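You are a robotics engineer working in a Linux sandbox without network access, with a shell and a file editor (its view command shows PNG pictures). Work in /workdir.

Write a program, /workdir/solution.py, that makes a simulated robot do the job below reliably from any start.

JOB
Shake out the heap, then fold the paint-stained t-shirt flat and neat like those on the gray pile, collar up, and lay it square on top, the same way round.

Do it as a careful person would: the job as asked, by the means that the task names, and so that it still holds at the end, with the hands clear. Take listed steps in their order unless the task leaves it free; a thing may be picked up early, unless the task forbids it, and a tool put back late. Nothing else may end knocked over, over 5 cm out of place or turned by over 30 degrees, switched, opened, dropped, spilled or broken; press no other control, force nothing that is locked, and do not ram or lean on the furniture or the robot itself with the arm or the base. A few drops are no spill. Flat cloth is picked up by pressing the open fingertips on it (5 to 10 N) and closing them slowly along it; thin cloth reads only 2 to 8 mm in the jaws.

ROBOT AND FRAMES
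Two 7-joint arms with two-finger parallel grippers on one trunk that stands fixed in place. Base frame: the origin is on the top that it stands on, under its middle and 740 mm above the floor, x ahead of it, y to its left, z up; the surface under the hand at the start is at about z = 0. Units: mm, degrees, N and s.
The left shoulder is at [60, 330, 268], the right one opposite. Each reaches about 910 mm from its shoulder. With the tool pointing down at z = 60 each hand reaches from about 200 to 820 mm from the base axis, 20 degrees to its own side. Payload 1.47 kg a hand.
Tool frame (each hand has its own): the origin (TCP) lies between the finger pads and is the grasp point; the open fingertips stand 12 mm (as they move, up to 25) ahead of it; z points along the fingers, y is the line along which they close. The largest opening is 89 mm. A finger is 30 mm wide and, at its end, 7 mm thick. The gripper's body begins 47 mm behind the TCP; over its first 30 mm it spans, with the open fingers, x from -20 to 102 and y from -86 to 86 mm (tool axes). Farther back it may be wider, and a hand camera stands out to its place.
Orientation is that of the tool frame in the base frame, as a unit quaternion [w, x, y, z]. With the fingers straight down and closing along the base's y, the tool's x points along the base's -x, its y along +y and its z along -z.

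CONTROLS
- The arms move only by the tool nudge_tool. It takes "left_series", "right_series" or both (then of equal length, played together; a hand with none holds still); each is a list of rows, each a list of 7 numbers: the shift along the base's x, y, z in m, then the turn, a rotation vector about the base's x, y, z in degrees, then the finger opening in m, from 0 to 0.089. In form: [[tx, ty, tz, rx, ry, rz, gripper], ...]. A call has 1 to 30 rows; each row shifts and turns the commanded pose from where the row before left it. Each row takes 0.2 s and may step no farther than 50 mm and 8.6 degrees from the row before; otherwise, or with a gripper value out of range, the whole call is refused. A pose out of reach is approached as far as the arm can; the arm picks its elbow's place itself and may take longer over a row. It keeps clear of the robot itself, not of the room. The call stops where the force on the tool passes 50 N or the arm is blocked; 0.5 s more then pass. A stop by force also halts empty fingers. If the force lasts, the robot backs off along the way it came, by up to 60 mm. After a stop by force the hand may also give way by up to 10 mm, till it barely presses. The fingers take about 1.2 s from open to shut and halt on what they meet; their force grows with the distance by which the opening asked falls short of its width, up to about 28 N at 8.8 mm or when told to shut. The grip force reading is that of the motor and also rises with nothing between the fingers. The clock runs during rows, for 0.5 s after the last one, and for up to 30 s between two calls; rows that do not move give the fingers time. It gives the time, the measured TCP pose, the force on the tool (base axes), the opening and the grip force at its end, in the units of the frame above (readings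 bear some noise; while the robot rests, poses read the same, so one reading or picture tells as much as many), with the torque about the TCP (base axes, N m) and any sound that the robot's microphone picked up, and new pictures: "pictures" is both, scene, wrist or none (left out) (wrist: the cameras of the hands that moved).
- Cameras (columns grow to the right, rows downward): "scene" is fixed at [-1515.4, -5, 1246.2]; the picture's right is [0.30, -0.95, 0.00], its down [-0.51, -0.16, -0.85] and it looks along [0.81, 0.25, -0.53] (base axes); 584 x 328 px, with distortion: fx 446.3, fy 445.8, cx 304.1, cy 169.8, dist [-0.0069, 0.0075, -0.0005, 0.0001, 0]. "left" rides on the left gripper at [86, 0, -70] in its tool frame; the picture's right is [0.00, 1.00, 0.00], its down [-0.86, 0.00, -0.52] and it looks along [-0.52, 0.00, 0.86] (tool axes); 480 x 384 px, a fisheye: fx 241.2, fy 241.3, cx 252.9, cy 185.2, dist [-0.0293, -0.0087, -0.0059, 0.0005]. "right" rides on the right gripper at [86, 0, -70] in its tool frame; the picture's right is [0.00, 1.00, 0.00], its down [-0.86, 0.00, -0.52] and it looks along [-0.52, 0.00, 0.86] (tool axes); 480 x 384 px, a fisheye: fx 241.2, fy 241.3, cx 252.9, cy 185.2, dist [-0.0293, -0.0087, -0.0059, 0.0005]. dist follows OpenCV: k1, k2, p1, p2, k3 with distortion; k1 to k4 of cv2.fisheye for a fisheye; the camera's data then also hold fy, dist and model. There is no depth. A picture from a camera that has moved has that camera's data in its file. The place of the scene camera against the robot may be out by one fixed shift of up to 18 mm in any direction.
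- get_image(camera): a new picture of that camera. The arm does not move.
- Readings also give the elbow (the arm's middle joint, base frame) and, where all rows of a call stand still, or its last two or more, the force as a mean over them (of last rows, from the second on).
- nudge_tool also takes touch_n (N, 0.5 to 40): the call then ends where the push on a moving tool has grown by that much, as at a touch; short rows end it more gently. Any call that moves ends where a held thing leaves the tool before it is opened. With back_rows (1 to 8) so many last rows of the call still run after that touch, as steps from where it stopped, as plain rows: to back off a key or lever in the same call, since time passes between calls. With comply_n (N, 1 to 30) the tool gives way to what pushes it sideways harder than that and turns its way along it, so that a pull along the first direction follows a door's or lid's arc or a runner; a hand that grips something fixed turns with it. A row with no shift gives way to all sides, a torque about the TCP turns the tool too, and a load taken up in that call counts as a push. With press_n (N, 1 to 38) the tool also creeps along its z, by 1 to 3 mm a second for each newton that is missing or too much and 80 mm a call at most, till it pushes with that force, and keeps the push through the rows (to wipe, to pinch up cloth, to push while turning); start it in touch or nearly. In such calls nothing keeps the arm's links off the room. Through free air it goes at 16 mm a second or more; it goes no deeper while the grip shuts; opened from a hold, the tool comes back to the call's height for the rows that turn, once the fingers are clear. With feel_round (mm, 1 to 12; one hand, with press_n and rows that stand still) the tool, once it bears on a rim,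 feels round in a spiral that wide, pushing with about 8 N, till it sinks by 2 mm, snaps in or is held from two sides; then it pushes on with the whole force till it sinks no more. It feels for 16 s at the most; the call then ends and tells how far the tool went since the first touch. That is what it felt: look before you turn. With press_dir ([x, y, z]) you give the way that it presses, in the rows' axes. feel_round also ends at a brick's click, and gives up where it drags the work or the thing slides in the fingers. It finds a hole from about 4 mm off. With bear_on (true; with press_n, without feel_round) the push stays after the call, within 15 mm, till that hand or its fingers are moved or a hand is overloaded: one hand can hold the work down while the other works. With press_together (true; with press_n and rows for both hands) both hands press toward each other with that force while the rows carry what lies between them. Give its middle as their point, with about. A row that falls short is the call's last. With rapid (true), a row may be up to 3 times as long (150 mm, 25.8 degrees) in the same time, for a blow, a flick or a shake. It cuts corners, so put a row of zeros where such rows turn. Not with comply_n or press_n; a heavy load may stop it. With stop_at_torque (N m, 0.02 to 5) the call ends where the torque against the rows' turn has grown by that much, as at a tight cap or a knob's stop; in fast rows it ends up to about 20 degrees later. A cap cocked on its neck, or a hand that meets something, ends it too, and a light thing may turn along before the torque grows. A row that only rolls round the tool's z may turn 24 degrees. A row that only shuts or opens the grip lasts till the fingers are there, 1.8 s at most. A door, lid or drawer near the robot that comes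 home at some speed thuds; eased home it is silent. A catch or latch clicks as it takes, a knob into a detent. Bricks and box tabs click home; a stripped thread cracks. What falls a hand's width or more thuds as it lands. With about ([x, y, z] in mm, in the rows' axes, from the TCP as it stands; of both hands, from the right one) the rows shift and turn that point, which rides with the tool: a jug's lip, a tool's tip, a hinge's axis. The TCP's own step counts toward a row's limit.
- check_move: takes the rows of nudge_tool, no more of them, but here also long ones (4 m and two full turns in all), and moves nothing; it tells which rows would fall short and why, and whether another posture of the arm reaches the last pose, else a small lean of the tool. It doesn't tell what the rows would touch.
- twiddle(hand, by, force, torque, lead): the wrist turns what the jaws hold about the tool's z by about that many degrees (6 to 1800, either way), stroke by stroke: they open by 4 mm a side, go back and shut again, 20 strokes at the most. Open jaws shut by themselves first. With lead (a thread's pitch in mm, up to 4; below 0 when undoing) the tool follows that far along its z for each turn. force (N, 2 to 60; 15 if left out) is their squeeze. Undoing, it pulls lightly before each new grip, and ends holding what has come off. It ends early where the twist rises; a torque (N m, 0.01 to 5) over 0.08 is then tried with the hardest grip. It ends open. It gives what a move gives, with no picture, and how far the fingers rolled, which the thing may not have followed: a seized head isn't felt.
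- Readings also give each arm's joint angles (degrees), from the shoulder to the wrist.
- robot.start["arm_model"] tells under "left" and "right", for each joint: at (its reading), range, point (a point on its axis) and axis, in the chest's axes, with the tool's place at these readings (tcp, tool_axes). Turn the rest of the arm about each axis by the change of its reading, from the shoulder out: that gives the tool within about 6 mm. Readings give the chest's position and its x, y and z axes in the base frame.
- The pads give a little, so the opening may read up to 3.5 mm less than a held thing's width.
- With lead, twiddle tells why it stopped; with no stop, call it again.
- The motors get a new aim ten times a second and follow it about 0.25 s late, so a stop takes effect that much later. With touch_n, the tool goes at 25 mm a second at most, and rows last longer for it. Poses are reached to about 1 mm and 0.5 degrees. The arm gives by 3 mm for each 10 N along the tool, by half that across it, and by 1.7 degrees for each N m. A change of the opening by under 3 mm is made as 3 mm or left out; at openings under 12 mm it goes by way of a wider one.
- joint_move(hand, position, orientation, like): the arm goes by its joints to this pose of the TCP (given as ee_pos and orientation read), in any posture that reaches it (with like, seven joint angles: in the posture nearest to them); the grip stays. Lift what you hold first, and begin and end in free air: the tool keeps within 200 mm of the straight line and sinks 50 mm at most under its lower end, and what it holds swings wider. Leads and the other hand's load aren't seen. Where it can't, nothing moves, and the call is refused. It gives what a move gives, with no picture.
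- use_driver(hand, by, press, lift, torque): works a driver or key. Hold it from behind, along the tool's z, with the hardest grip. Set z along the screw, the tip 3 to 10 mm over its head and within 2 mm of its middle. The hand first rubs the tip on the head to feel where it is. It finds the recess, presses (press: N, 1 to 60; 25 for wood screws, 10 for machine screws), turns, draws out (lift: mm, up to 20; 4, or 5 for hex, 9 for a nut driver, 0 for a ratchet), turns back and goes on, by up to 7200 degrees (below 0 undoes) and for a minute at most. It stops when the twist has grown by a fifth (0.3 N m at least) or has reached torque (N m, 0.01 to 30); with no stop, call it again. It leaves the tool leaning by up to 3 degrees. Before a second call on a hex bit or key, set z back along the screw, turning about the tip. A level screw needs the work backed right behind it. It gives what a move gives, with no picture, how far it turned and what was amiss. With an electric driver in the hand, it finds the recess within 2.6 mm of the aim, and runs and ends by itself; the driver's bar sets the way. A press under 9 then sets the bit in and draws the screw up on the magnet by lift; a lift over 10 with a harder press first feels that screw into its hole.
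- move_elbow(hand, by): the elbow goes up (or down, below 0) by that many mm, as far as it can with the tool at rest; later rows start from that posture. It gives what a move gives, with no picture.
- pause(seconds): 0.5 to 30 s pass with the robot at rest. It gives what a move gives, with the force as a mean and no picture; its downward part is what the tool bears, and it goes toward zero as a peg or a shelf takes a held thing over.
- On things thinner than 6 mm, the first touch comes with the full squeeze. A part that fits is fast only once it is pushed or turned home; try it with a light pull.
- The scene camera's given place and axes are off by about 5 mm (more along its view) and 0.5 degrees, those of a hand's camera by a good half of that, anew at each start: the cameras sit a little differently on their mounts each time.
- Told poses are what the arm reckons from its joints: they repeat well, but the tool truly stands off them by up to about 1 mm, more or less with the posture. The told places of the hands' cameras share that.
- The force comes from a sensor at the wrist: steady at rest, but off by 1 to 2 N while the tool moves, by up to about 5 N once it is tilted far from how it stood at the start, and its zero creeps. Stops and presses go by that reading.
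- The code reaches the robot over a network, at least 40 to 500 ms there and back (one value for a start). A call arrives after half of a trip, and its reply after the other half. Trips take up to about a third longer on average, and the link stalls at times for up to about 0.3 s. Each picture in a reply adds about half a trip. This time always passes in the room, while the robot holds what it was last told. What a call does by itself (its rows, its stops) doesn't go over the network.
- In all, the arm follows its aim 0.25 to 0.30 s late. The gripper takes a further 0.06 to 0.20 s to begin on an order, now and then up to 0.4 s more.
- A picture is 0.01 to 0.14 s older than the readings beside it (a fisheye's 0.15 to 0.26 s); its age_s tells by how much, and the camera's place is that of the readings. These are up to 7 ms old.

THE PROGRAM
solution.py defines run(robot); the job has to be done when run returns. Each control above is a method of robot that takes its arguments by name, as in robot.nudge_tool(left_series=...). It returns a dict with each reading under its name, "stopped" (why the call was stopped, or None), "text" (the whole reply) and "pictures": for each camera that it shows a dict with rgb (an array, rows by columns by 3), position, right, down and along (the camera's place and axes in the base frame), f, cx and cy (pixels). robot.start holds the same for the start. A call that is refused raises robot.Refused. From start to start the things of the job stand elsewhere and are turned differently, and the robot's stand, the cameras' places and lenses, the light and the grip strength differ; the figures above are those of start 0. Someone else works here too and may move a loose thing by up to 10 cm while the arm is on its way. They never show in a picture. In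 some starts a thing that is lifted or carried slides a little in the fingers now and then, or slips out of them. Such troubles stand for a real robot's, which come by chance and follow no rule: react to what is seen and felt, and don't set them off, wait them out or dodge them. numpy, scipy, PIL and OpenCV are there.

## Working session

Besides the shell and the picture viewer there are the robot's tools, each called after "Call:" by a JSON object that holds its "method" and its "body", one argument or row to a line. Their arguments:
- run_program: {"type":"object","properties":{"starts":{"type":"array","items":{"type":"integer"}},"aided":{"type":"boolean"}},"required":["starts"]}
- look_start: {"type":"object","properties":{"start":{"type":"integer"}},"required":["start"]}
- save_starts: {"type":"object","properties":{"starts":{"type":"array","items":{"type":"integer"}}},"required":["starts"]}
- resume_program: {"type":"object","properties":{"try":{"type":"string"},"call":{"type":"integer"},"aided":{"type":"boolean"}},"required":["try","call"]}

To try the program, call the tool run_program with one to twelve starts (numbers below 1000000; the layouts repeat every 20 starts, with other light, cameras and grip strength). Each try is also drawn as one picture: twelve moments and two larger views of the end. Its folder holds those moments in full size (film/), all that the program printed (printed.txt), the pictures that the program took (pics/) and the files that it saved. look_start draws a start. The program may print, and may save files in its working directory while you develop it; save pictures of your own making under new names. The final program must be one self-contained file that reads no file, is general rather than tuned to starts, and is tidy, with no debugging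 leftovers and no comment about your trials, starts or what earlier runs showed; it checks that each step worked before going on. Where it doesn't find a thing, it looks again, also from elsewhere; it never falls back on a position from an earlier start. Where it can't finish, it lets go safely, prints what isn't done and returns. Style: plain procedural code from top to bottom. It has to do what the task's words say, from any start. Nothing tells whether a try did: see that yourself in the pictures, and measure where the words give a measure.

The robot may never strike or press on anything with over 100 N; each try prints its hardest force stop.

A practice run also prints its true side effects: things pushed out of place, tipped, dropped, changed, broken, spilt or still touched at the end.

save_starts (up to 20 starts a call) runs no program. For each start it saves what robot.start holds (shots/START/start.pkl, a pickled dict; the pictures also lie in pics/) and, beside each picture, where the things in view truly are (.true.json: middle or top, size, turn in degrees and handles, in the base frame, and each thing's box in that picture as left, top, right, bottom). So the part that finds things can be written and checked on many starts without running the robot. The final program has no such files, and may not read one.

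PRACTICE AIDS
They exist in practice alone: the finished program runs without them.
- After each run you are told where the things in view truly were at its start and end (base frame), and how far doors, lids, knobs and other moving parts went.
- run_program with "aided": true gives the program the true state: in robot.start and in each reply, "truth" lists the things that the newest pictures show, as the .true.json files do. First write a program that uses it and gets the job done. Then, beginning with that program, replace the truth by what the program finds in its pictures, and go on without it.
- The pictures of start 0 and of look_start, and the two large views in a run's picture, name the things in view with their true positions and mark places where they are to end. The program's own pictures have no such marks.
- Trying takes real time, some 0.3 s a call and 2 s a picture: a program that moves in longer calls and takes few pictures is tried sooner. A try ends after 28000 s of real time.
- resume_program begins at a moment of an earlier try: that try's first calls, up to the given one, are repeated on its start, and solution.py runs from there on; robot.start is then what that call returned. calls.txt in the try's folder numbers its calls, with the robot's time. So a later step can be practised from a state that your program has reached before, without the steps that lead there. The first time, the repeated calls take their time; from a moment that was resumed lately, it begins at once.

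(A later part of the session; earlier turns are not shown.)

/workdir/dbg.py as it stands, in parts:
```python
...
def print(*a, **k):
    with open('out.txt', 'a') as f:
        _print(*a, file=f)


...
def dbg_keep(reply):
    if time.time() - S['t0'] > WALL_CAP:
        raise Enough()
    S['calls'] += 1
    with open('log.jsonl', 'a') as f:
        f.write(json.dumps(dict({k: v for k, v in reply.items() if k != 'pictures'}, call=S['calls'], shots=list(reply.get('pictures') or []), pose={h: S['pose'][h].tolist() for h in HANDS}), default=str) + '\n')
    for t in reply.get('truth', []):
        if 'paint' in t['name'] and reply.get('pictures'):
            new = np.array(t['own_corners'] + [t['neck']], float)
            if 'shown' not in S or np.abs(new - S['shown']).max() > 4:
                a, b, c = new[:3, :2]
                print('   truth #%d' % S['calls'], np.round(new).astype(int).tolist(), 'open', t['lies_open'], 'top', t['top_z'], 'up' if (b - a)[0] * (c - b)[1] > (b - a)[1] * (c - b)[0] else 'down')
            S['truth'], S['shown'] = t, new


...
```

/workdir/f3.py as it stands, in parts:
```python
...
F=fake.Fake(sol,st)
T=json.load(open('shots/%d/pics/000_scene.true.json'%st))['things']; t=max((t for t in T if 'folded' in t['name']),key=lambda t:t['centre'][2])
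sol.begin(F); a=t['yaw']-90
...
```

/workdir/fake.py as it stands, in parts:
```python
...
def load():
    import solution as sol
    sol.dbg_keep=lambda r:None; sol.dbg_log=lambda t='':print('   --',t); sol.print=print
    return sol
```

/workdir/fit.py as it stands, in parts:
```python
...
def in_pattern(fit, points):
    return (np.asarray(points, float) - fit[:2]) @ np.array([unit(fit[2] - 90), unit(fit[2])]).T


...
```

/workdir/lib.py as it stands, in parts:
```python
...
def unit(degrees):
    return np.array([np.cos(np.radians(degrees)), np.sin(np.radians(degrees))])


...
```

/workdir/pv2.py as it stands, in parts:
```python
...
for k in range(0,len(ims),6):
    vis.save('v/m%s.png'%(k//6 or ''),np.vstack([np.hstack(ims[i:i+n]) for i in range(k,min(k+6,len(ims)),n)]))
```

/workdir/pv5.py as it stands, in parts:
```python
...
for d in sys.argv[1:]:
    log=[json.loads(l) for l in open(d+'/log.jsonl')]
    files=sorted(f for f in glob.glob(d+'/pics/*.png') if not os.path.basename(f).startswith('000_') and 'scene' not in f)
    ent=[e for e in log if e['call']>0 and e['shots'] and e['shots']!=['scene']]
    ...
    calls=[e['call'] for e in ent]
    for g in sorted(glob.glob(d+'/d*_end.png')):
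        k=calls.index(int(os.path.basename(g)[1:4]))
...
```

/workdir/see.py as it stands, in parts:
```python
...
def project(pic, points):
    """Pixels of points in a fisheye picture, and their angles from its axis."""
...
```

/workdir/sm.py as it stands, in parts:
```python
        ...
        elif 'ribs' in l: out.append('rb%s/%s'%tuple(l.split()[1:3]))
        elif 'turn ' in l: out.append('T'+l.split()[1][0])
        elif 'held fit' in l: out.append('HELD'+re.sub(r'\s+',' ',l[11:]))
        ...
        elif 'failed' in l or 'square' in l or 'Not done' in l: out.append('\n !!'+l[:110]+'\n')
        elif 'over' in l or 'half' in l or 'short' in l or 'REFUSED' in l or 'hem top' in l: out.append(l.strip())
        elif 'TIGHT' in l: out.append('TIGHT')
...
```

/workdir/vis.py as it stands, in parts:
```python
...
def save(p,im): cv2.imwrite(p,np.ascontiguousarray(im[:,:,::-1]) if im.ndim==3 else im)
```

```bash
cd /workdir && python - <<'E'
s=open('sm.py').read()
s=s.replace("elif 'turn ' in l: out.append('T'+l.split()[1][0])","elif 'turn ' in l: out.append('T%s%s(far%s)'%(l.split()[1][0],l.split()[2],l.split()[-1][:-2]))").replace("elif 'over' in l or","elif 'collar' in l or ' lab ' in l or 'ACCEPT' in l: out.append('\\n   '+l.strip())\n        elif 'over' in l or")
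open('sm.py','w').write(s)
E
python sm.py runs/026_start{80,81,82,83,88,89}
```

```text
===== runs/026_start80
p#10@16:l7.6 p#17@43:r6.1 D494 p#26@65:l4.6 G599(1.6) rb0/0 Tr0(far384) p#38@95:r5.3 G344(5.4) rb83/54 Tl0(far622) p#50@131:l5.3 G445(1.5) rb67/39 Tl0(far512) p#64@162:l3.4 G344(3.2) rb138/18 Tl0(far514) p#76@189:l7.2 G344(6.5) rb72/10 Tl30(far468) p#89@224:l3.4 G366(2.0) rb0/0 Tr0(far382) ['right hand out of reach, approached as far as the arm can: row 2 (row 2: the arm would meet the other arm; short by 40.0 mm and 1.0 degrees)'] 
 !!A step failed: a hand fell short
 ['left hand out of reach, approached as far as the arm can: row 1 (row 1: the arm would meet the other arm; short by 23.0 mm and 0.0 degrees)'] ['left hand out of reach, approached as far as the arm can: row 1 (row 1: the arm would meet the other arm; short by 23.0 mm and 0.0 degrees)'] ['left hand out of reach, approached as far as the arm can: row 1 (row 1: the arm would meet the other arm; short by 23.0 mm and 0.0 degrees)'] p#116@272:l5.3 p#123@297:r4.9 D522 p#131@316:l3.0 G670(1.6) rb155/18 Tl0(far514) p#144@344:l3.0 G554(1.9) rb0/174 Tr-50(far622) p#159@376:r3.0 G728(0.6) rb41/10 Tl0(far572) p#172@404:l4.2 G514(1.5) HELD [ 347. -431. 95.] 4332.0 10588.0 rb96/195 
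  FLAT [ 350. -430. 96.] 14996.0 stains 780.0  hem top 69.0 626 57.0 p#189@446:l4.2/r4.6 G632(1.8) rb94/408 
  FLAT [ 374. -369. 100.] 848.0 stains 100.0  hem top 4.0 650 -24.0 p#211@488:l3.4/r3.4 G637(1.6)
===== runs/026_start81
p#11@17:l8.0 p#18@45:r4.8 D526 p#26@66:l4.8 G658(2.0) rb135/262 Tl0(far552) p#38@95:l6.0 G580(1.6) rb1/286 Tr-50(far632) p#50@119:r4.4 G724(1.9) rb50/59 Tl30(far466) p#65@148:l8.0 G690(3.5) rb49/41 Tr0(far462) p#80@185:r4.4 G610(2.2) rb14/283 Tr-50(far596) p#94@215:r4.0 G685(2.2) rb119/1 Tl30(far428) p#109@248:l6.8 G699(1.9) rb52/160 Tr0(far460) p#123@280:r6.0 G481(1.5) rb26/119 Tr-50(far628) p#137@311:r4.8 G711(1.9) rb72/22 Tl30(far440) p#153@342:l6.4 G661(1.8) rb24/14 Tr0(far434) p#166@369:r3.6 
 !!A step failed: the shirt does not open out
 p#181@396:l4.8 p#188@420:r6.4 D486 p#196@440:l4.4 G646(1.6) rb42/40 Tl0(far520)
===== runs/026_start82
p#12@22:l7.6 p#19@48:r5.3 D592 p#27@67:l6.5 G716(1.6) rb121/45 Tl0(far552) p#39@93:l5.3 G536(1.9) HELD [ 316. -438. 88.] 1600.0 7000.0 rb89/723 
  FLAT [ 312. -435. 88.] 2024.0 stains 1160.0  hem top 23.0 650 29.0 p#55@131:l4.6/r4.9 G643(1.7) rb92/488 
  FLAT [ 367. -465. 93.] 0.0 stains 0.0  hem top -2.0 650 -5.0 p#72@164:l4.6/r4.2 G636(1.9) rb93/389 
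  FLAT [ 368. -474. 94.] 0.0 stains 1240.0  hem top -3.0 650 0.0 p#87@194:l4.6/r6.5 G616(1.6) 
  STRIP [ 462. -472. 93.] [-122, -123, -122, -124, -125, -124, -121, -122, -122, -121, -122, -121, -121, -118, -117] [138, 134, 117, 134, 133, 138, 134, 137, 136, 137, 134, 134, 137, 138, 139] 258 [2, 2, 3, 4, 3] [659, 659, 641, 659, 659] 2872 p#104@230:l7.2/r6.8 short 0.0 
   collar -30.0 -16.0 0.71 over [20. 29.] 
   collar -12.0 -14.0 0.7 over [16. 29.] 
   collar -8.0 -16.0 0.69 over [15. 29.] rb6/159 
   lab force 3.0 
   lab stroke 22 [  4.   -16.     0.66] over [20. 28.] p#126@286:l5.3 
   lab tug -20 [-24.   -14.     0.57] over [22. 27.] 
   ACCEPTED 
 !!The shirt does not lie square on the pile.
 p#131@298:l8.4 p#144@321:l10.6 p#151@343:r4.9 D538 p#159@361:l6.1 G703(2.7) rb142/212 Tl0(far506) p#173@386:l3.4 G657(2.1) rb176/388 Tr-50(far622) p#186@408:r4.9 G723(0.5) rb30/22 Tl0(far540) p#198@430:l4.6 G508(2.5) HELD [ 300. -474. 88.] 1456.0 13784.0 rb88/659 
  FLAT [ 302. -446. 88.] 4652.0 stains 0.0  hem top 1.0 650 8.0 p#217@463:l0.0/r5.3 rb86/325 
  FLAT [ 293. -468. 87.] 3384.0 stains 0.0  hem top 25.0 650 32.0 p#222@475:l4.6/r6.8 G651(1.5)
===== runs/026_start83
p#11@21:l5.7 p#18@46:r6.1 D584 p#26@68:l4.0 G722(1.6) rb44/110 Tl0(far584) p#38@94:l4.0 G536(1.8) HELD [ 379. -382. 100.] 0.0 3664.0 rb100/577 
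  FLAT [ 366. -368. 97.] 2924.0 stains 772.0  hem top 6.0 629 0.0 p#54@128:l5.7/r5.2 G635(2.0) rb99/810 
  FLAT [ 388. -428. 98.] 0.0 stains 0.0  hem top -2.0 656 1.0 p#69@158:l4.0/r4.8 G635(1.5) rb102/588 
  FLAT [ 389. -420. 100.] 0.0 stains 1236.0  hem top -5.0 659 1.0 p#82@187:l6.3/r6.1 G641(2.1) 
  STRIP [ 457. -428. 92.] [-120, -121, -122, -122, -125, -126, -125, -126, -126, -115, -114, -115, -117, -116, -109] [134, 122, 133, 136, 135, 134, 134, 137, 146, 147, nan, 148, 147, 150, 149] 260 [-2, 0, 1, 2, 3] [668, 675, 676, 680, 685] 2472 p#99@219:l7.1/r6.7 short 38.0 
   collar -28.0 -4.0 0.75 over [19. 14.] 
   collar -4.0 -4.0 0.68 over [16. -8.] rb19/100 
   lab force 6.0 
   lab stroke 22 [ 6.   -2.    0.66] over [19. -4.] 
   lab stroke -6 [ 4.   -4.    0.69] over [19. -7.] p#123@279:l2.7 
   lab tug -20 [-18.    -2.     0.48] over [21. 12.] 
   ACCEPTED 
 !!The shirt does not lie square on the pile.
 p#128@295:l7.6 p#141@317:l8.4 p#148@341:r4.0 D484 p#156@360:l10.5 G596(1.7) rb0/0 Tl30(far412) p#168@388:l4.0 G666(2.2) rb2/190 Tr-50(far630) p#181@411:r4.8 G723(1.0) rb46/58 Tl0(far506)
===== runs/026_start88
p#11@16:l8.2 p#18@39:r3.9 D548 p#26@60:l3.9 G690(2.0) rb44/94 Tl0(far614) p#39@85:l3.9 G501(2.0) HELD [ 356. -429. 96.] 260.0 3860.0 rb94/609 
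  FLAT [ 360. -431. 97.] 2256.0 stains 0.0  hem top 14.0 627 20.0 p#56@120:l3.9/r3.9 G625(1.9) rb101/650 
  FLAT [ 410. -400. 102.] 0.0 stains 1140.0  hem top -1.0 653 -3.0 p#71@149:l3.5/r3.9 G631(1.7) 
  STRIP [ 463. -420. 94.] [-122, -123, -124, -126, -125, -124, -123, -120, -120, -123, -122, -121, -121, -122, -121] [138, 120, 137, 138, 137, 138, 138, 139, 134, 133, 134, 132, 133, 134, 135] 256 [8, 8, 9, 10, 10] [683, 679, 678, 678, 681] 2504 p#88@186:l7.4/r7.0 short 0.0 
   collar -30.0 -8.0 0.59 over [25. 23.] 
   collar -12.0 -4.0 0.57 over [19. 22.] 
   collar -6.0 -4.0 0.59 over [15. 22.] rb160/179 
   lab force 3.0 
   lab stroke -22 [-22.    -6.     0.59] over [25. 21.] 
   lab stroke 22 [-8.   -2.    0.58] over [18. 20.] p#113@247:l6.6 
   lab tug 20 [4.   2.   0.55] over [22.  2.] 
   ACCEPTED 
 !!The shirt does not lie square on the pile.
 p#118@260:l9.4 p#133@285:l13.3 p#140@311:r7.0 D536 p#148@336:l4.3 G679(1.6) rb135/382 Tl0(far568) p#161@365:l5.5 G628(2.0) rb176/376 Tr-50(far612) p#176@394:r3.9 G731(0.7) rb43/8 Tl0(far528) p#188@421:l5.1 G491(1.5) HELD [ 360. -440. 94.] 240.0 4352.0 rb93/597 
  FLAT [ 357. -439. 94.] 5904.0 stains 1116.0  hem top 19.0 629 18.0 p#204@456:l4.7/r4.3 G622(1.9) rb98/662 
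  FLAT [ 405. -406. 101.] 0.0 stains 0.0  hem top -3.0 661 -7.0 p#220@485:l3.9/r3.9 G641(1.9) rb100/645 
  FLAT [ 389. -418. 100.] 0.0 stains 1104.0  hem top -5.0 659 -5.0
===== runs/026_start89
p#12@17:l36.0 p#16@27:l33.7 p#20@51:l29.5 
 !!A step failed: stopped in row 4 (left hand): the held thing left the tool; the commanded pose is now the measu
 p#34@69:l29.2 p#38@80:l9.2 p#45@101:r6.5 D502 p#55@126:l4.9 G678(1.6) rb48/97 Tl0(far590) p#68@151:l4.3 G504(2.6) HELD [ 332. -432. 94.] 2212.0 5900.0 rb93/718 
  FLAT [ 332. -428. 93.] 12232.0 stains 184.0  hem top 40.0 622 50.0 p#86@193:l4.3/r5.6 G594(2.2) rb100/851 
  FLAT [ 382. -424. 102.] 0.0 stains 0.0  hem top -2.0 657 -1.0 p#102@225:l4.0/r6.8 G643(1.6) TIGHT rb122/226 
  FLAT [ 412. -405. 103.] 17192.0 stains 356.0  hem top 57.0 657 77.0 p#115@252:l4.0/r5.2 G633(2.0) rb101/115 
  FLAT [ 247. -410. 89.] 4248.0 stains 76.0  hem top 32.0 663 60.0 p#135@286:l4.0/r5.9 G643(1.7) rb80/127 
  FLAT [ 106. -402. 76.] 3132.0 stains 80.0  hem top 139.0 650 42.0 p#153@320:l4.3/r6.5 G516(1.5) rb134/47 
  FLAT [ 479. -297. 139.] 11244.0 stains 792.0  
 !!A step failed: the shirt does not lie flat
 p#180@359:l4.3 p#187@382:r2.9 D536 p#195@401:l3.6 G701(2.7) rb0/0 Tl30(far410) p#211@434:l5.9 G597(2.0) rb89/124 Tl0(far616) p#223@456:l3.6 G462(2.1) HELD [ 545. -257. 123.] 10708.0 13208.0 rb35/795 Tl0(far666) p#241@487:l3.6 G600(1.5) rb80/203 Tr0(far552) p#257@514:r5.2 G388(1.7)
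```

```bash
cd /workdir && python sm.py runs/026_start{90,91,92,93,95,99}
```

```text
===== runs/026_start90
p#11@17:l10.9 p#18@41:r4.8 D574 p#27@62:l4.4 G713(2.4) rb44/50 Tl0(far588) p#40@89:l4.1 G505(1.8) HELD [ 333. -427. 93.] 336.0 3276.0 rb92/384 
  FLAT [ 328. -415. 93.] 4256.0 stains 144.0  hem top 4.0 628 8.0 p#57@134:l4.8/r3.6 G636(1.9) rb99/534 
  FLAT [ 399. -418. 100.] 0.0 stains 0.0  hem top -4.0 659 -3.0 p#74@169:l4.4/r5.6 G640(2.2) rb100/405 
  FLAT [ 391. -420. 101.] 0.0 stains 1028.0  hem top -7.0 660 0.0 p#87@200:l4.4/r6.0 G637(1.5) 
  STRIP [ 472. -424. 95.] [-114, -117, -118, -120, -119, -120, -119, -118, -120, -127, -126, -127, -127, -126, -123] [146, 144, 141, 140, 139, 140, 138, 139, 132, 133, 130, 130, 133, 134, 135] 259 [8, 8, 9, 9, 7] [680, 674, 674, 672, 675] 2404 p#103@233:l8.0/r7.1 short 74.0 
   collar -60.0 -18.0 0.6 over [35. 28.] 
   collar -6.0 -20.0 0.72 over [28. 29.] rb19/111 
   lab force 6.0 
   lab stroke -22 [-26.   -20.     0.68] over [25. 29.] 
   lab stroke 26 [  2.   -24.     0.69] over [30. 28.] p#127@297:l5.3 
   lab tug 20 [ 32.   -22.     0.61] over [36. 26.] 
 !!The shirt does not lie square on the pile.
 p#132@310:l6.8 p#145@334:l1.5 p#152@358:r4.1 D500 p#160@383:l3.2 G675(1.7) rb139/56 Tr0(far454) p#174@411:r3.6 G388(3.1) rb20/65 Tl85(far666) p#190@439:l7.7 G599(2.4) rb83/17 Tl30(far428) p#206@470:l8.3 G628(2.2) rb0/0 Tr0(far372)
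===== runs/026_start91
p#11@14:l4.8 p#18@36:r6.7 D444 p#26@54:l4.3 G604(1.5) rb0/0 Tr0(far374) p#39@80:r3.6 G388(3.1) rb24/56 Tl85(far666) p#56@111:l6.7 G675(1.8) rb119/120 Tl30(far472) p#73@141:l6.0 G715(2.1) rb0/0 Tr0(far400) p#87@166:r4.8 G544(3.0) rb132/170 Tl0(far562) p#100@194:l4.1 G410(2.1) rb18/182 Tl85(far666) p#119@226:l3.1 G720(2.1) rb117/18 Tl0(far490) p#136@253:l3.6 G525(1.9) HELD [ 280. -418. 86.] 572.0 18120.0 rb89/176 
  FLAT [ 266. -401. 84.] 7448.0 stains 912.0  hem top 8.0 625 9.0 p#154@289:l5.5/r4.8 TIGHT TIGHT TIGHT G629(2.2) rb101/527 
  FLAT [ 401. -417. 99.] 0.0 stains 0.0  hem top 1.0 658 -3.0 p#173@324:l4.8/r5.3 G641(1.8) rb103/709 
  FLAT [ 401. -413. 102.] 0.0 stains 1152.0  hem top -3.0 665 2.0 p#186@350:l4.3/r4.1 G645(2.2) 
  STRIP [ 456. -423. 93.] [-134, -133, -132, -134, -131, -128, -129, -130, -130, -129, -126, -125, -123, -120, -115] [138, 126, 137, 138, 137, 136, 136, 139, 136, 137, 140, 140, 139, 142, 143] 266 [4, 7, 8, 7, 8] [684, 676, 673, 674, 677] 2620 p#203@382:l6.7/r7.2 short 0.0 
   collar -34.0 -2.0 0.5 over [14. 12.] 
   collar -4.0 -6.0 0.72 over [18. 11.] rb171/94 
   lab force 3.0 
   lab stroke -22 [-22.   -4.    0.7] over [17. 14.] 
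   lab stroke 22 [-4.   -4.    0.75] over [22. 12.] p#224@433:l5.5 
   lab tug 20 [12.  -4.   0.6] over [22. 10.] 
   ACCEPTED 
 !!The shirt does not lie square on the pile.
 p#229@445:l7.2 p#244@469:l7.7
===== runs/026_start92
p#11@15:l5.9 p#18@41:r5.3 D550 p#26@63:l5.6 G712(2.0) rb141/334 Tl0(far582) p#39@87:l4.0 G685(1.9) rb0/235 Tr-50(far618) p#52@110:r4.0 G740(1.0) rb53/24 Tl0(far498) p#65@139:l4.3 G481(1.9) HELD [ 297. -454. 85.] 984.0 6920.0 rb84/312 
  FLAT [ 288. -447. 83.] 7048.0 stains 1044.0  hem top 1.0 615 -1.0 p#82@172:l4.3/r3.6 G530(1.8) rb88/1084 
  FLAT [ 336. -401. 88.] 5700.0 stains 0.0  hem top -2.0 650 2.0 
 !!A step failed: stopped in row 12 (left hand): the force on the tool passed its limit at 50 N (the readings are
 p#115@220:l4.3 p#122@252:r26.4 p#126@263:r5.9 D288 p#135@289:r4.3 D560 p#143@307:l2.0 G677(1.6) rb127/218 Tl0(far604) p#155@335:l5.0 G571(2.3) rb7/503 Tr-50(far636) p#168@358:r5.6 G666(1.9) rb41/127 Tl0(far520) p#183@387:l4.3 G522(1.7) rb109/29 Tr0(far452) p#197@416:r7.6 G344(1.6) rb3/729 Tl85(far590) p#209@440:l2.3 G603(2.4) rb127/143 Tr0(far470) p#226@468:r6.3 G498(2.8) rb125/132 Tl0(far636) p#239@493:l4.0 G447(2.3) rb128/59 Tl0(far492)
===== runs/026_start93
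p#11@15:l4.8 p#18@39:r7.2 D426 p#28@64:r3.2 D528 p#36@83:l6.8 G652(2.1) rb41/16 Tl30(far444) p#50@112:l7.6 G632(2.0) rb103/16 Tl0(far530) p#62@139:l4.4 G735(1.6) rb33/20 Tl0(far542) p#77@171:l4.8 G523(2.1) HELD [ 218. -453. 81.] 3552.0 1928.0 rb83/242 Tr0(far664) p#96@202:r4.0 G654(1.5) rb1/279 Tr-50(far594) p#115@234:r4.4 G704(1.6) rb53/60 Tl30(far464) p#129@262:l3.6 G596(1.7) rb87/171 Tl0(far542) p#142@288:l4.0 G733(1.7) rb37/42 Tl30(far464) p#158@321:l5.6 G591(2.6) rb84/71 Tr0(far526) p#173@348:r4.0 G410(2.2) rb10/351 Tl85(far628) p#186@378:l6.4 
 !!A step failed: the shirt does not open out
 p#201@403:l6.4 p#208@424:r3.6 D526 p#216@443:l4.4 G651(2.5) rb57/7 Tl30(far442)
===== runs/026_start95
p#11@15:l9.9 p#18@41:r6.4 D550 p#27@62:l4.1 G697(1.5) rb137/368 Tl0(far604) p#39@85:l4.1 G654(1.8) rb0/313 Tr-50(far604) p#52@111:r6.0 G719(1.6) rb42/65 Tr0(far474) p#67@138:r4.1 G503(1.8) HELD [ 114. -457. 61.] 1244.0 16832.0 rb31/334 Tl0(far666) p#84@167:l3.6 G540(1.6) rb103/142 Tl0(far658) p#103@197:l4.3 G498(1.5) HELD [ 423. -286. 111.] 12416.0 19688.0 rb20/642 Tr-50(far656) p#122@230:r6.4 G711(1.9) rb41/29 Tl0(far542) p#139@260:l4.1 G497(1.5) HELD [ 270. -430. 85.] 628.0 11432.0 rb92/103 
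  FLAT [ 272. -420. 85.] 6632.0 stains 196.0  hem top 3.0 650 -4.0 p#158@298:l3.2/r4.1 G673(1.5) rb101/465 
  FLAT [ 412. -427. 98.] 112.0 stains 0.0  hem top -3.0 667 -4.0 p#175@331:l4.3/r4.1 G647(2.2) rb101/525 
  FLAT [ 404. -411. 101.] 0.0 stains 1312.0  hem top -11.0 662 -6.0 p#187@358:l3.6/r4.3 G650(2.1) 
  STRIP [ 459. -424. 94.] [-130, -131, -132, -132, -131, -128, -127, -126, -126, -131, -130, -129, -127, -126, -125] [134, 114, 135, 136, 137, 138, 138, 139, 134, 135, 134, 134, 135, 136, 137] 264 [0, 1, 1, 0, -1] [678, 675, 672, 672, 677] 2948 p#204@391:l9.2/r7.6 short 38.0 
   collar -60.0 -4.0 0.63 over [27. 18.] 
   collar 10.0 -14.0 0.58 over [19. 16.] 
   collar -10.0 -10.0 0.63 over [17. 18.] rb5/57 
   lab force 3.0 
   lab stroke -22 [-28.   -10.     0.65] over [21. 21.] 
   lab stroke 28 [ -4.   -10.     0.63] over [22. 19.] p#231@456:l8.0 
   lab tug 20 [ 22.   -10.     0.54] over [26. 13.] 
 !!The shirt does not lie square on the pile.
 p#236@468:l6.0 p#250@491:l8.0 p#257@517:r6.4
===== runs/026_start99
p#10@12:l10.8 p#17@34:r4.0 D576 p#26@54:l4.0 G760(2.4) rb46/7 Tl0(far578) p#39@79:l3.5 G536(2.8) HELD [ 302. -442. 90.] 60.0 3844.0 rb89/563 
  FLAT [ 287. -432. 88.] 808.0 stains 132.0  hem top 7.0 624 9.0 p#57@111:l4.5/r4.5 G629(2.0) rb93/952 
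  FLAT [ 341. -467. 94.] 0.0 stains 0.0  hem top -6.0 658 -2.0 p#73@144:l4.0/r7.2 G639(1.8) TIGHT rb96/505 
  FLAT [ 342. -449. 95.] 0.0 stains 1100.0  hem top -8.0 650 1.0 p#90@180:l4.0/r6.0 G628(1.7) 
  STRIP [ 454. -472. 93.] [-128, -129, -130, -128, -131, -132, -129, -133, -132, -129, -124, -123, -121, -122, -119] [128, 124, nan, 126, 125, 130, 124, 125, 124, 133, 132, 132, 133, 134, 135] 256 [-2, -1, 0, 3, 2] [659, 659, 672, 673, 659] 2520 p#106@211:l8.0/r7.2 short 0.0 
   collar -34.0 -22.0 0.76 over [16. 24.] 
   collar -8.0 -22.0 0.77 over [ 8. 25.] rb3/83 
   lab force 6.0 
   lab stroke -22 [-22.   -22.     0.75] over [ 8. 25.] 
   lab stroke 22 [-10.   -22.     0.75] over [ 6. 26.] p#128@265:l4.8 
   lab tug 20 [ 14.   -18.     0.59] over [14. 24.] 
   ACCEPTED 
 !!The shirt does not lie square on the pile.
 p#133@277:l6.8 p#146@304:l7.2 p#153@327:r6.8 D490 p#161@346:l4.0 G640(1.5) rb116/74 Tr0(far450) p#174@372:r4.5 G490(2.7) rb131/249 Tl0(far618) p#188@398:l6.8 G530(1.8) HELD [ 378. -337. 100.] 9784.0 7760.0 rb8/583 Tr-50(far610) p#203@425:r4.0 G734(1.6) rb47/6 Tl30(far436) p#218@452:l7.5 G602(1.9) rb46/10 Tr0(far446)
```

```bash
cd /workdir && cat > pv6.py <<'E'
"""python pv6.py RUN... : the first n outcome pictures of each run in the pile's own frame, with the true box."""
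import sys, glob, json, os, numpy as np, cv2, vis, solution as sol
def rect(f, box, z):
    p=vis.load(f); A,B=np.meshgrid(np.arange(220,-220,-1.5),np.arange(195,-195,-1.5),indexing='ij')
    P=box[:2]+A[...,None]*sol.unit(box[2])+B[...,None]*sol.unit(box[2]+90)
    u,v,_=sol.project(p,np.dstack([P,np.full_like(A,z)]))
    im=cv2.remap(p['rgb'],u.astype(np.float32),v.astype(np.float32),cv2.INTER_CUBIC).astype(np.float32)
    g=np.median(im[110:200,90:170].reshape(-1,3),0); im=np.clip((im/g-1)*260+165,0,255).astype(np.uint8)
    for m,c in ((0,(255,255,0)),(25,(255,0,0))):
        cv2.rectangle(im,(int((195-143-m)/1.5),int((220-186-m)/1.5)),(int((195+143+m)/1.5),int((220+186+m)/1.5)),c,1)
    return im
rows=[]
for d in sys.argv[1:]:
    st=int(d.split('start')[-1].split('_')[0])
    T=json.load(open('shots/%d/pics/000_scene.true.json'%(st%20)))['things']; t=max((t for t in T if 'folded' in t['name']),key=lambda t:t['centre'][2])
    box=np.array([*t['centre'][:2],t['yaw']-90])
    log=[json.loads(l) for l in open(d+'/log.jsonl')]
    files=sorted(f for f in glob.glob(d+'/pics/*.png') if not os.path.basename(f).startswith('000_') and 'scene' not in f)
    ent=[e for e in log if e['call']>0 and e['shots'] and e['shots']!=['scene']]
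    if len(files)>len(ent)+1: files=files[len(files)-len(ent):]
    fm={e['call']:(f,e) for f,e in zip(files,ent)}; ims=[]
    for g in sorted(glob.glob(d+'/d*_end.png'))[:6]:
        c=int(os.path.basename(g)[1:4]); f,e=fm[c]
        im=rect(f,box,60); cv2.putText(im,'%d #%d'%(st,c),(4,14),0,0.5,(255,255,0),1); ims.append(im)
        for x in e.get('truth',[]):
            if 'paint' in x['name']: print(st,c,'corners',np.round(sol.in_pattern(box,np.array(x['corners'])[:,:2])).astype(int).tolist(),'top',x['top_z'],'own',np.round(sol.in_pattern(box,np.array(x['own_corners']+[x['neck']])[:,:2])).astype(int).tolist(),[ (np.array(y['centre'][:2])-t['centre'][:2]).tolist() for y in e['truth'] if 'folded' in y['name']][:1])
    while len(ims)<6: ims.append(ims[0]*0)
    rows.append(np.hstack(ims))
for k in range(0,len(rows),4): vis.save('v/m%s.png'%(k//4 or ''),np.vstack(rows[k:k+4]))
E
python pv6.py runs/026_start{82,83,88,90,91,95,99}
```

```text
82 111 corners [[-140, -154], [120, -173], [128, 178], [-115, 172]] top 88.0 own [[72, -97], [-38, -77], [-11, -98], [-15, -89], [-18, -179]] []
82 116 corners [[-146, -142], [133, -172], [130, 179], [-114, 169]] top 90.0 own [[75, -97], [-36, -80], [-4, -97], [-10, -87], [-7, -176]] []
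82 120 corners [[-143, -143], [137, -171], [131, 179], [-112, 169]] top 90.0 own [[76, -98], [-35, -80], [-3, -98], [-9, -88], [-3, -176]] []
82 124 corners [[-157, -130], [141, -170], [132, 180], [-113, 165]] top 93.0 own [[78, -97], [-33, -79], [1, -97], [-6, -87], [3, -175]] []
82 129 corners [[121, -174], [131, 173], [-116, 166], [-162, -127]] top 91.0 own [[76, -98], [-40, -80], [-10, -101], [-10, -87], [-20, -169]] []
83 108 corners [[-150, -147], [115, -147], [114, 170], [-135, 175]] top 92.0 own [[59, -96], [-75, -111], [-5, -97], [10, -76], [-21, -165]] []
83 113 corners [[-157, -134], [133, -142], [114, 171], [-140, 159]] top 90.0 own [[67, -96], [-74, -112], [2, -97], [17, -79], [-3, -161]] []
83 117 corners [[-155, -140], [145, -141], [115, 172], [-136, 155]] top 95.0 own [[72, -97], [-72, -112], [6, -97], [21, -79], [8, -159]] []
83 121 corners [[-159, -138], [142, -141], [115, 172], [-138, 156]] top 94.0 own [[71, -97], [-78, -111], [5, -98], [20, -80], [4, -159]] []
83 126 corners [[-159, -137], [124, -145], [113, 171], [-140, 154]] top 92.0 own [[69, -97], [-84, -113], [5, -98], [18, -79], [-10, -158]] []
88 95 corners [[124, -156], [133, 170], [-122, 175], [-153, -134]] top 92.0 own [[48, -94], [-117, -84], [19, -86], [4, -82], [-27, -161]] []
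88 99 corners [[135, -155], [134, 171], [-119, 174], [-152, -121]] top 90.0 own [[59, -95], [-116, -85], [31, -84], [6, -82], [-14, -158]] []
88 103 corners [[131, -160], [135, 171], [-118, 173], [-148, -123]] top 92.0 own [[64, -94], [-116, -85], [35, -83], [7, -83], [-9, -158]] []
88 107 corners [[134, -154], [133, 170], [-120, 176], [-145, -138]] top 89.0 own [[59, -95], [-123, -86], [30, -83], [3, -83], [-22, -160]] []
88 111 corners [[142, -153], [135, 171], [-118, 174], [-151, -123]] top 91.0 own [[67, -94], [-121, -86], [40, -82], [6, -84], [-10, -158]] []
88 116 corners [[142, -155], [135, 169], [-116, 160], [-124, -136]] top 93.0 own [[74, -93], [-122, -92], [56, -71], [13, -90], [14, -154]] []
90 112 corners [[-188, -134], [86, -175], [107, 155], [-143, 166]] top 94.0 own [[62, -114], [-47, -92], [-37, -114], [-26, -97], [-62, -177]] []
90 117 corners [[-168, -146], [137, -174], [112, 162], [-132, 146]] top 92.0 own [[116, -109], [-16, -100], [19, -117], [6, -100], [-4, -179]] []
90 121 corners [[-161, -161], [134, -171], [112, 161], [-134, 150]] top 93.0 own [[111, -110], [-28, -103], [4, -118], [0, -102], [-18, -181]] []
90 125 corners [[-161, -154], [151, -171], [112, 163], [-132, 147]] top 92.0 own [[125, -109], [-17, -103], [20, -120], [6, -101], [5, -183]] []
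90 130 corners [[-140, -164], [160, -163], [113, 160], [-126, 135]] top 94.0 own [[136, -109], [-11, -105], [41, -119], [10, -102], [17, -167]] []
91 210 corners [[111, -152], [117, 167], [-131, 166], [-153, -145]] top 90.0 own [[94, -98], [-65, -120], [-5, -98], [0, -55], [-19, -159]] []
91 214 corners [[141, -148], [118, 169], [-129, 159], [-155, -143]] top 89.0 own [[115, -99], [-64, -120], [5, -98], [2, -54], [-2, -161]] []
91 218 corners [[130, -149], [115, 169], [-137, 157], [-158, -144]] top 88.0 own [[113, -98], [-71, -119], [-3, -96], [-4, -53], [-18, -161]] []
91 222 corners [[148, -147], [117, 170], [-136, 156], [-149, -147]] top 89.0 own [[121, -98], [-69, -120], [4, -97], [1, -54], [-4, -162]] []
91 227 corners [[150, -147], [118, 168], [-130, 142], [-151, -144]] top 95.0 own [[132, -98], [-68, -120], [10, -96], [1, -54], [19, -151]] []
95 213 corners [[-169, -140], [71, -171], [110, 157], [-142, 169]] top 97.0 own [[41, -100], [-78, -100], [-16, -86], [-4, -73], [-56, -165]] []
95 217 corners [[-143, -142], [125, -167], [121, 153], [-134, 142]] top 101.0 own [[89, -100], [-66, -105], [37, -89], [13, -75], [-2, -163]] []
95 221 corners [[-149, -140], [123, -166], [121, 153], [-133, 145]] top 100.0 own [[87, -100], [-71, -103], [33, -90], [11, -76], [-7, -166]] []
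95 225 corners [[-155, -137], [126, -157], [120, 154], [-135, 148]] top 97.0 own [[84, -101], [-79, -103], [29, -90], [8, -76], [-19, -168]] []
95 229 corners [[-144, -140], [131, -165], [122, 155], [-132, 142]] top 100.0 own [[95, -100], [-70, -105], [45, -89], [16, -77], [0, -167]] []
95 234 corners [[-128, -150], [139, -164], [124, 154], [-131, 138]] top 103.0 own [[104, -103], [-65, -104], [63, -83], [17, -76], [20, -160]] []
99 113 corners [[-168, -149], [102, -178], [131, 170], [-103, 183]] top 88.0 own [[60, -82], [-55, -83], [-9, -120], [-5, -86], [-29, -186]] []
99 118 corners [[-162, -142], [129, -178], [132, 170], [-116, 160]] top 89.0 own [[76, -86], [-49, -85], [10, -120], [-3, -87], [-5, -185]] []
99 122 corners [[-160, -153], [115, -178], [131, 171], [-117, 161]] top 88.0 own [[70, -85], [-59, -86], [1, -119], [-7, -89], [-20, -185]] []
99 126 corners [[-163, -140], [127, -179], [132, 170], [-116, 160]] top 89.0 own [[79, -86], [-50, -87], [13, -120], [-1, -89], [-7, -186]] []
99 131 corners [[-153, -142], [122, -179], [134, 168], [-111, 153]] top 95.0 own [[87, -88], [-47, -89], [30, -121], [2, -91], [11, -172]] []
```

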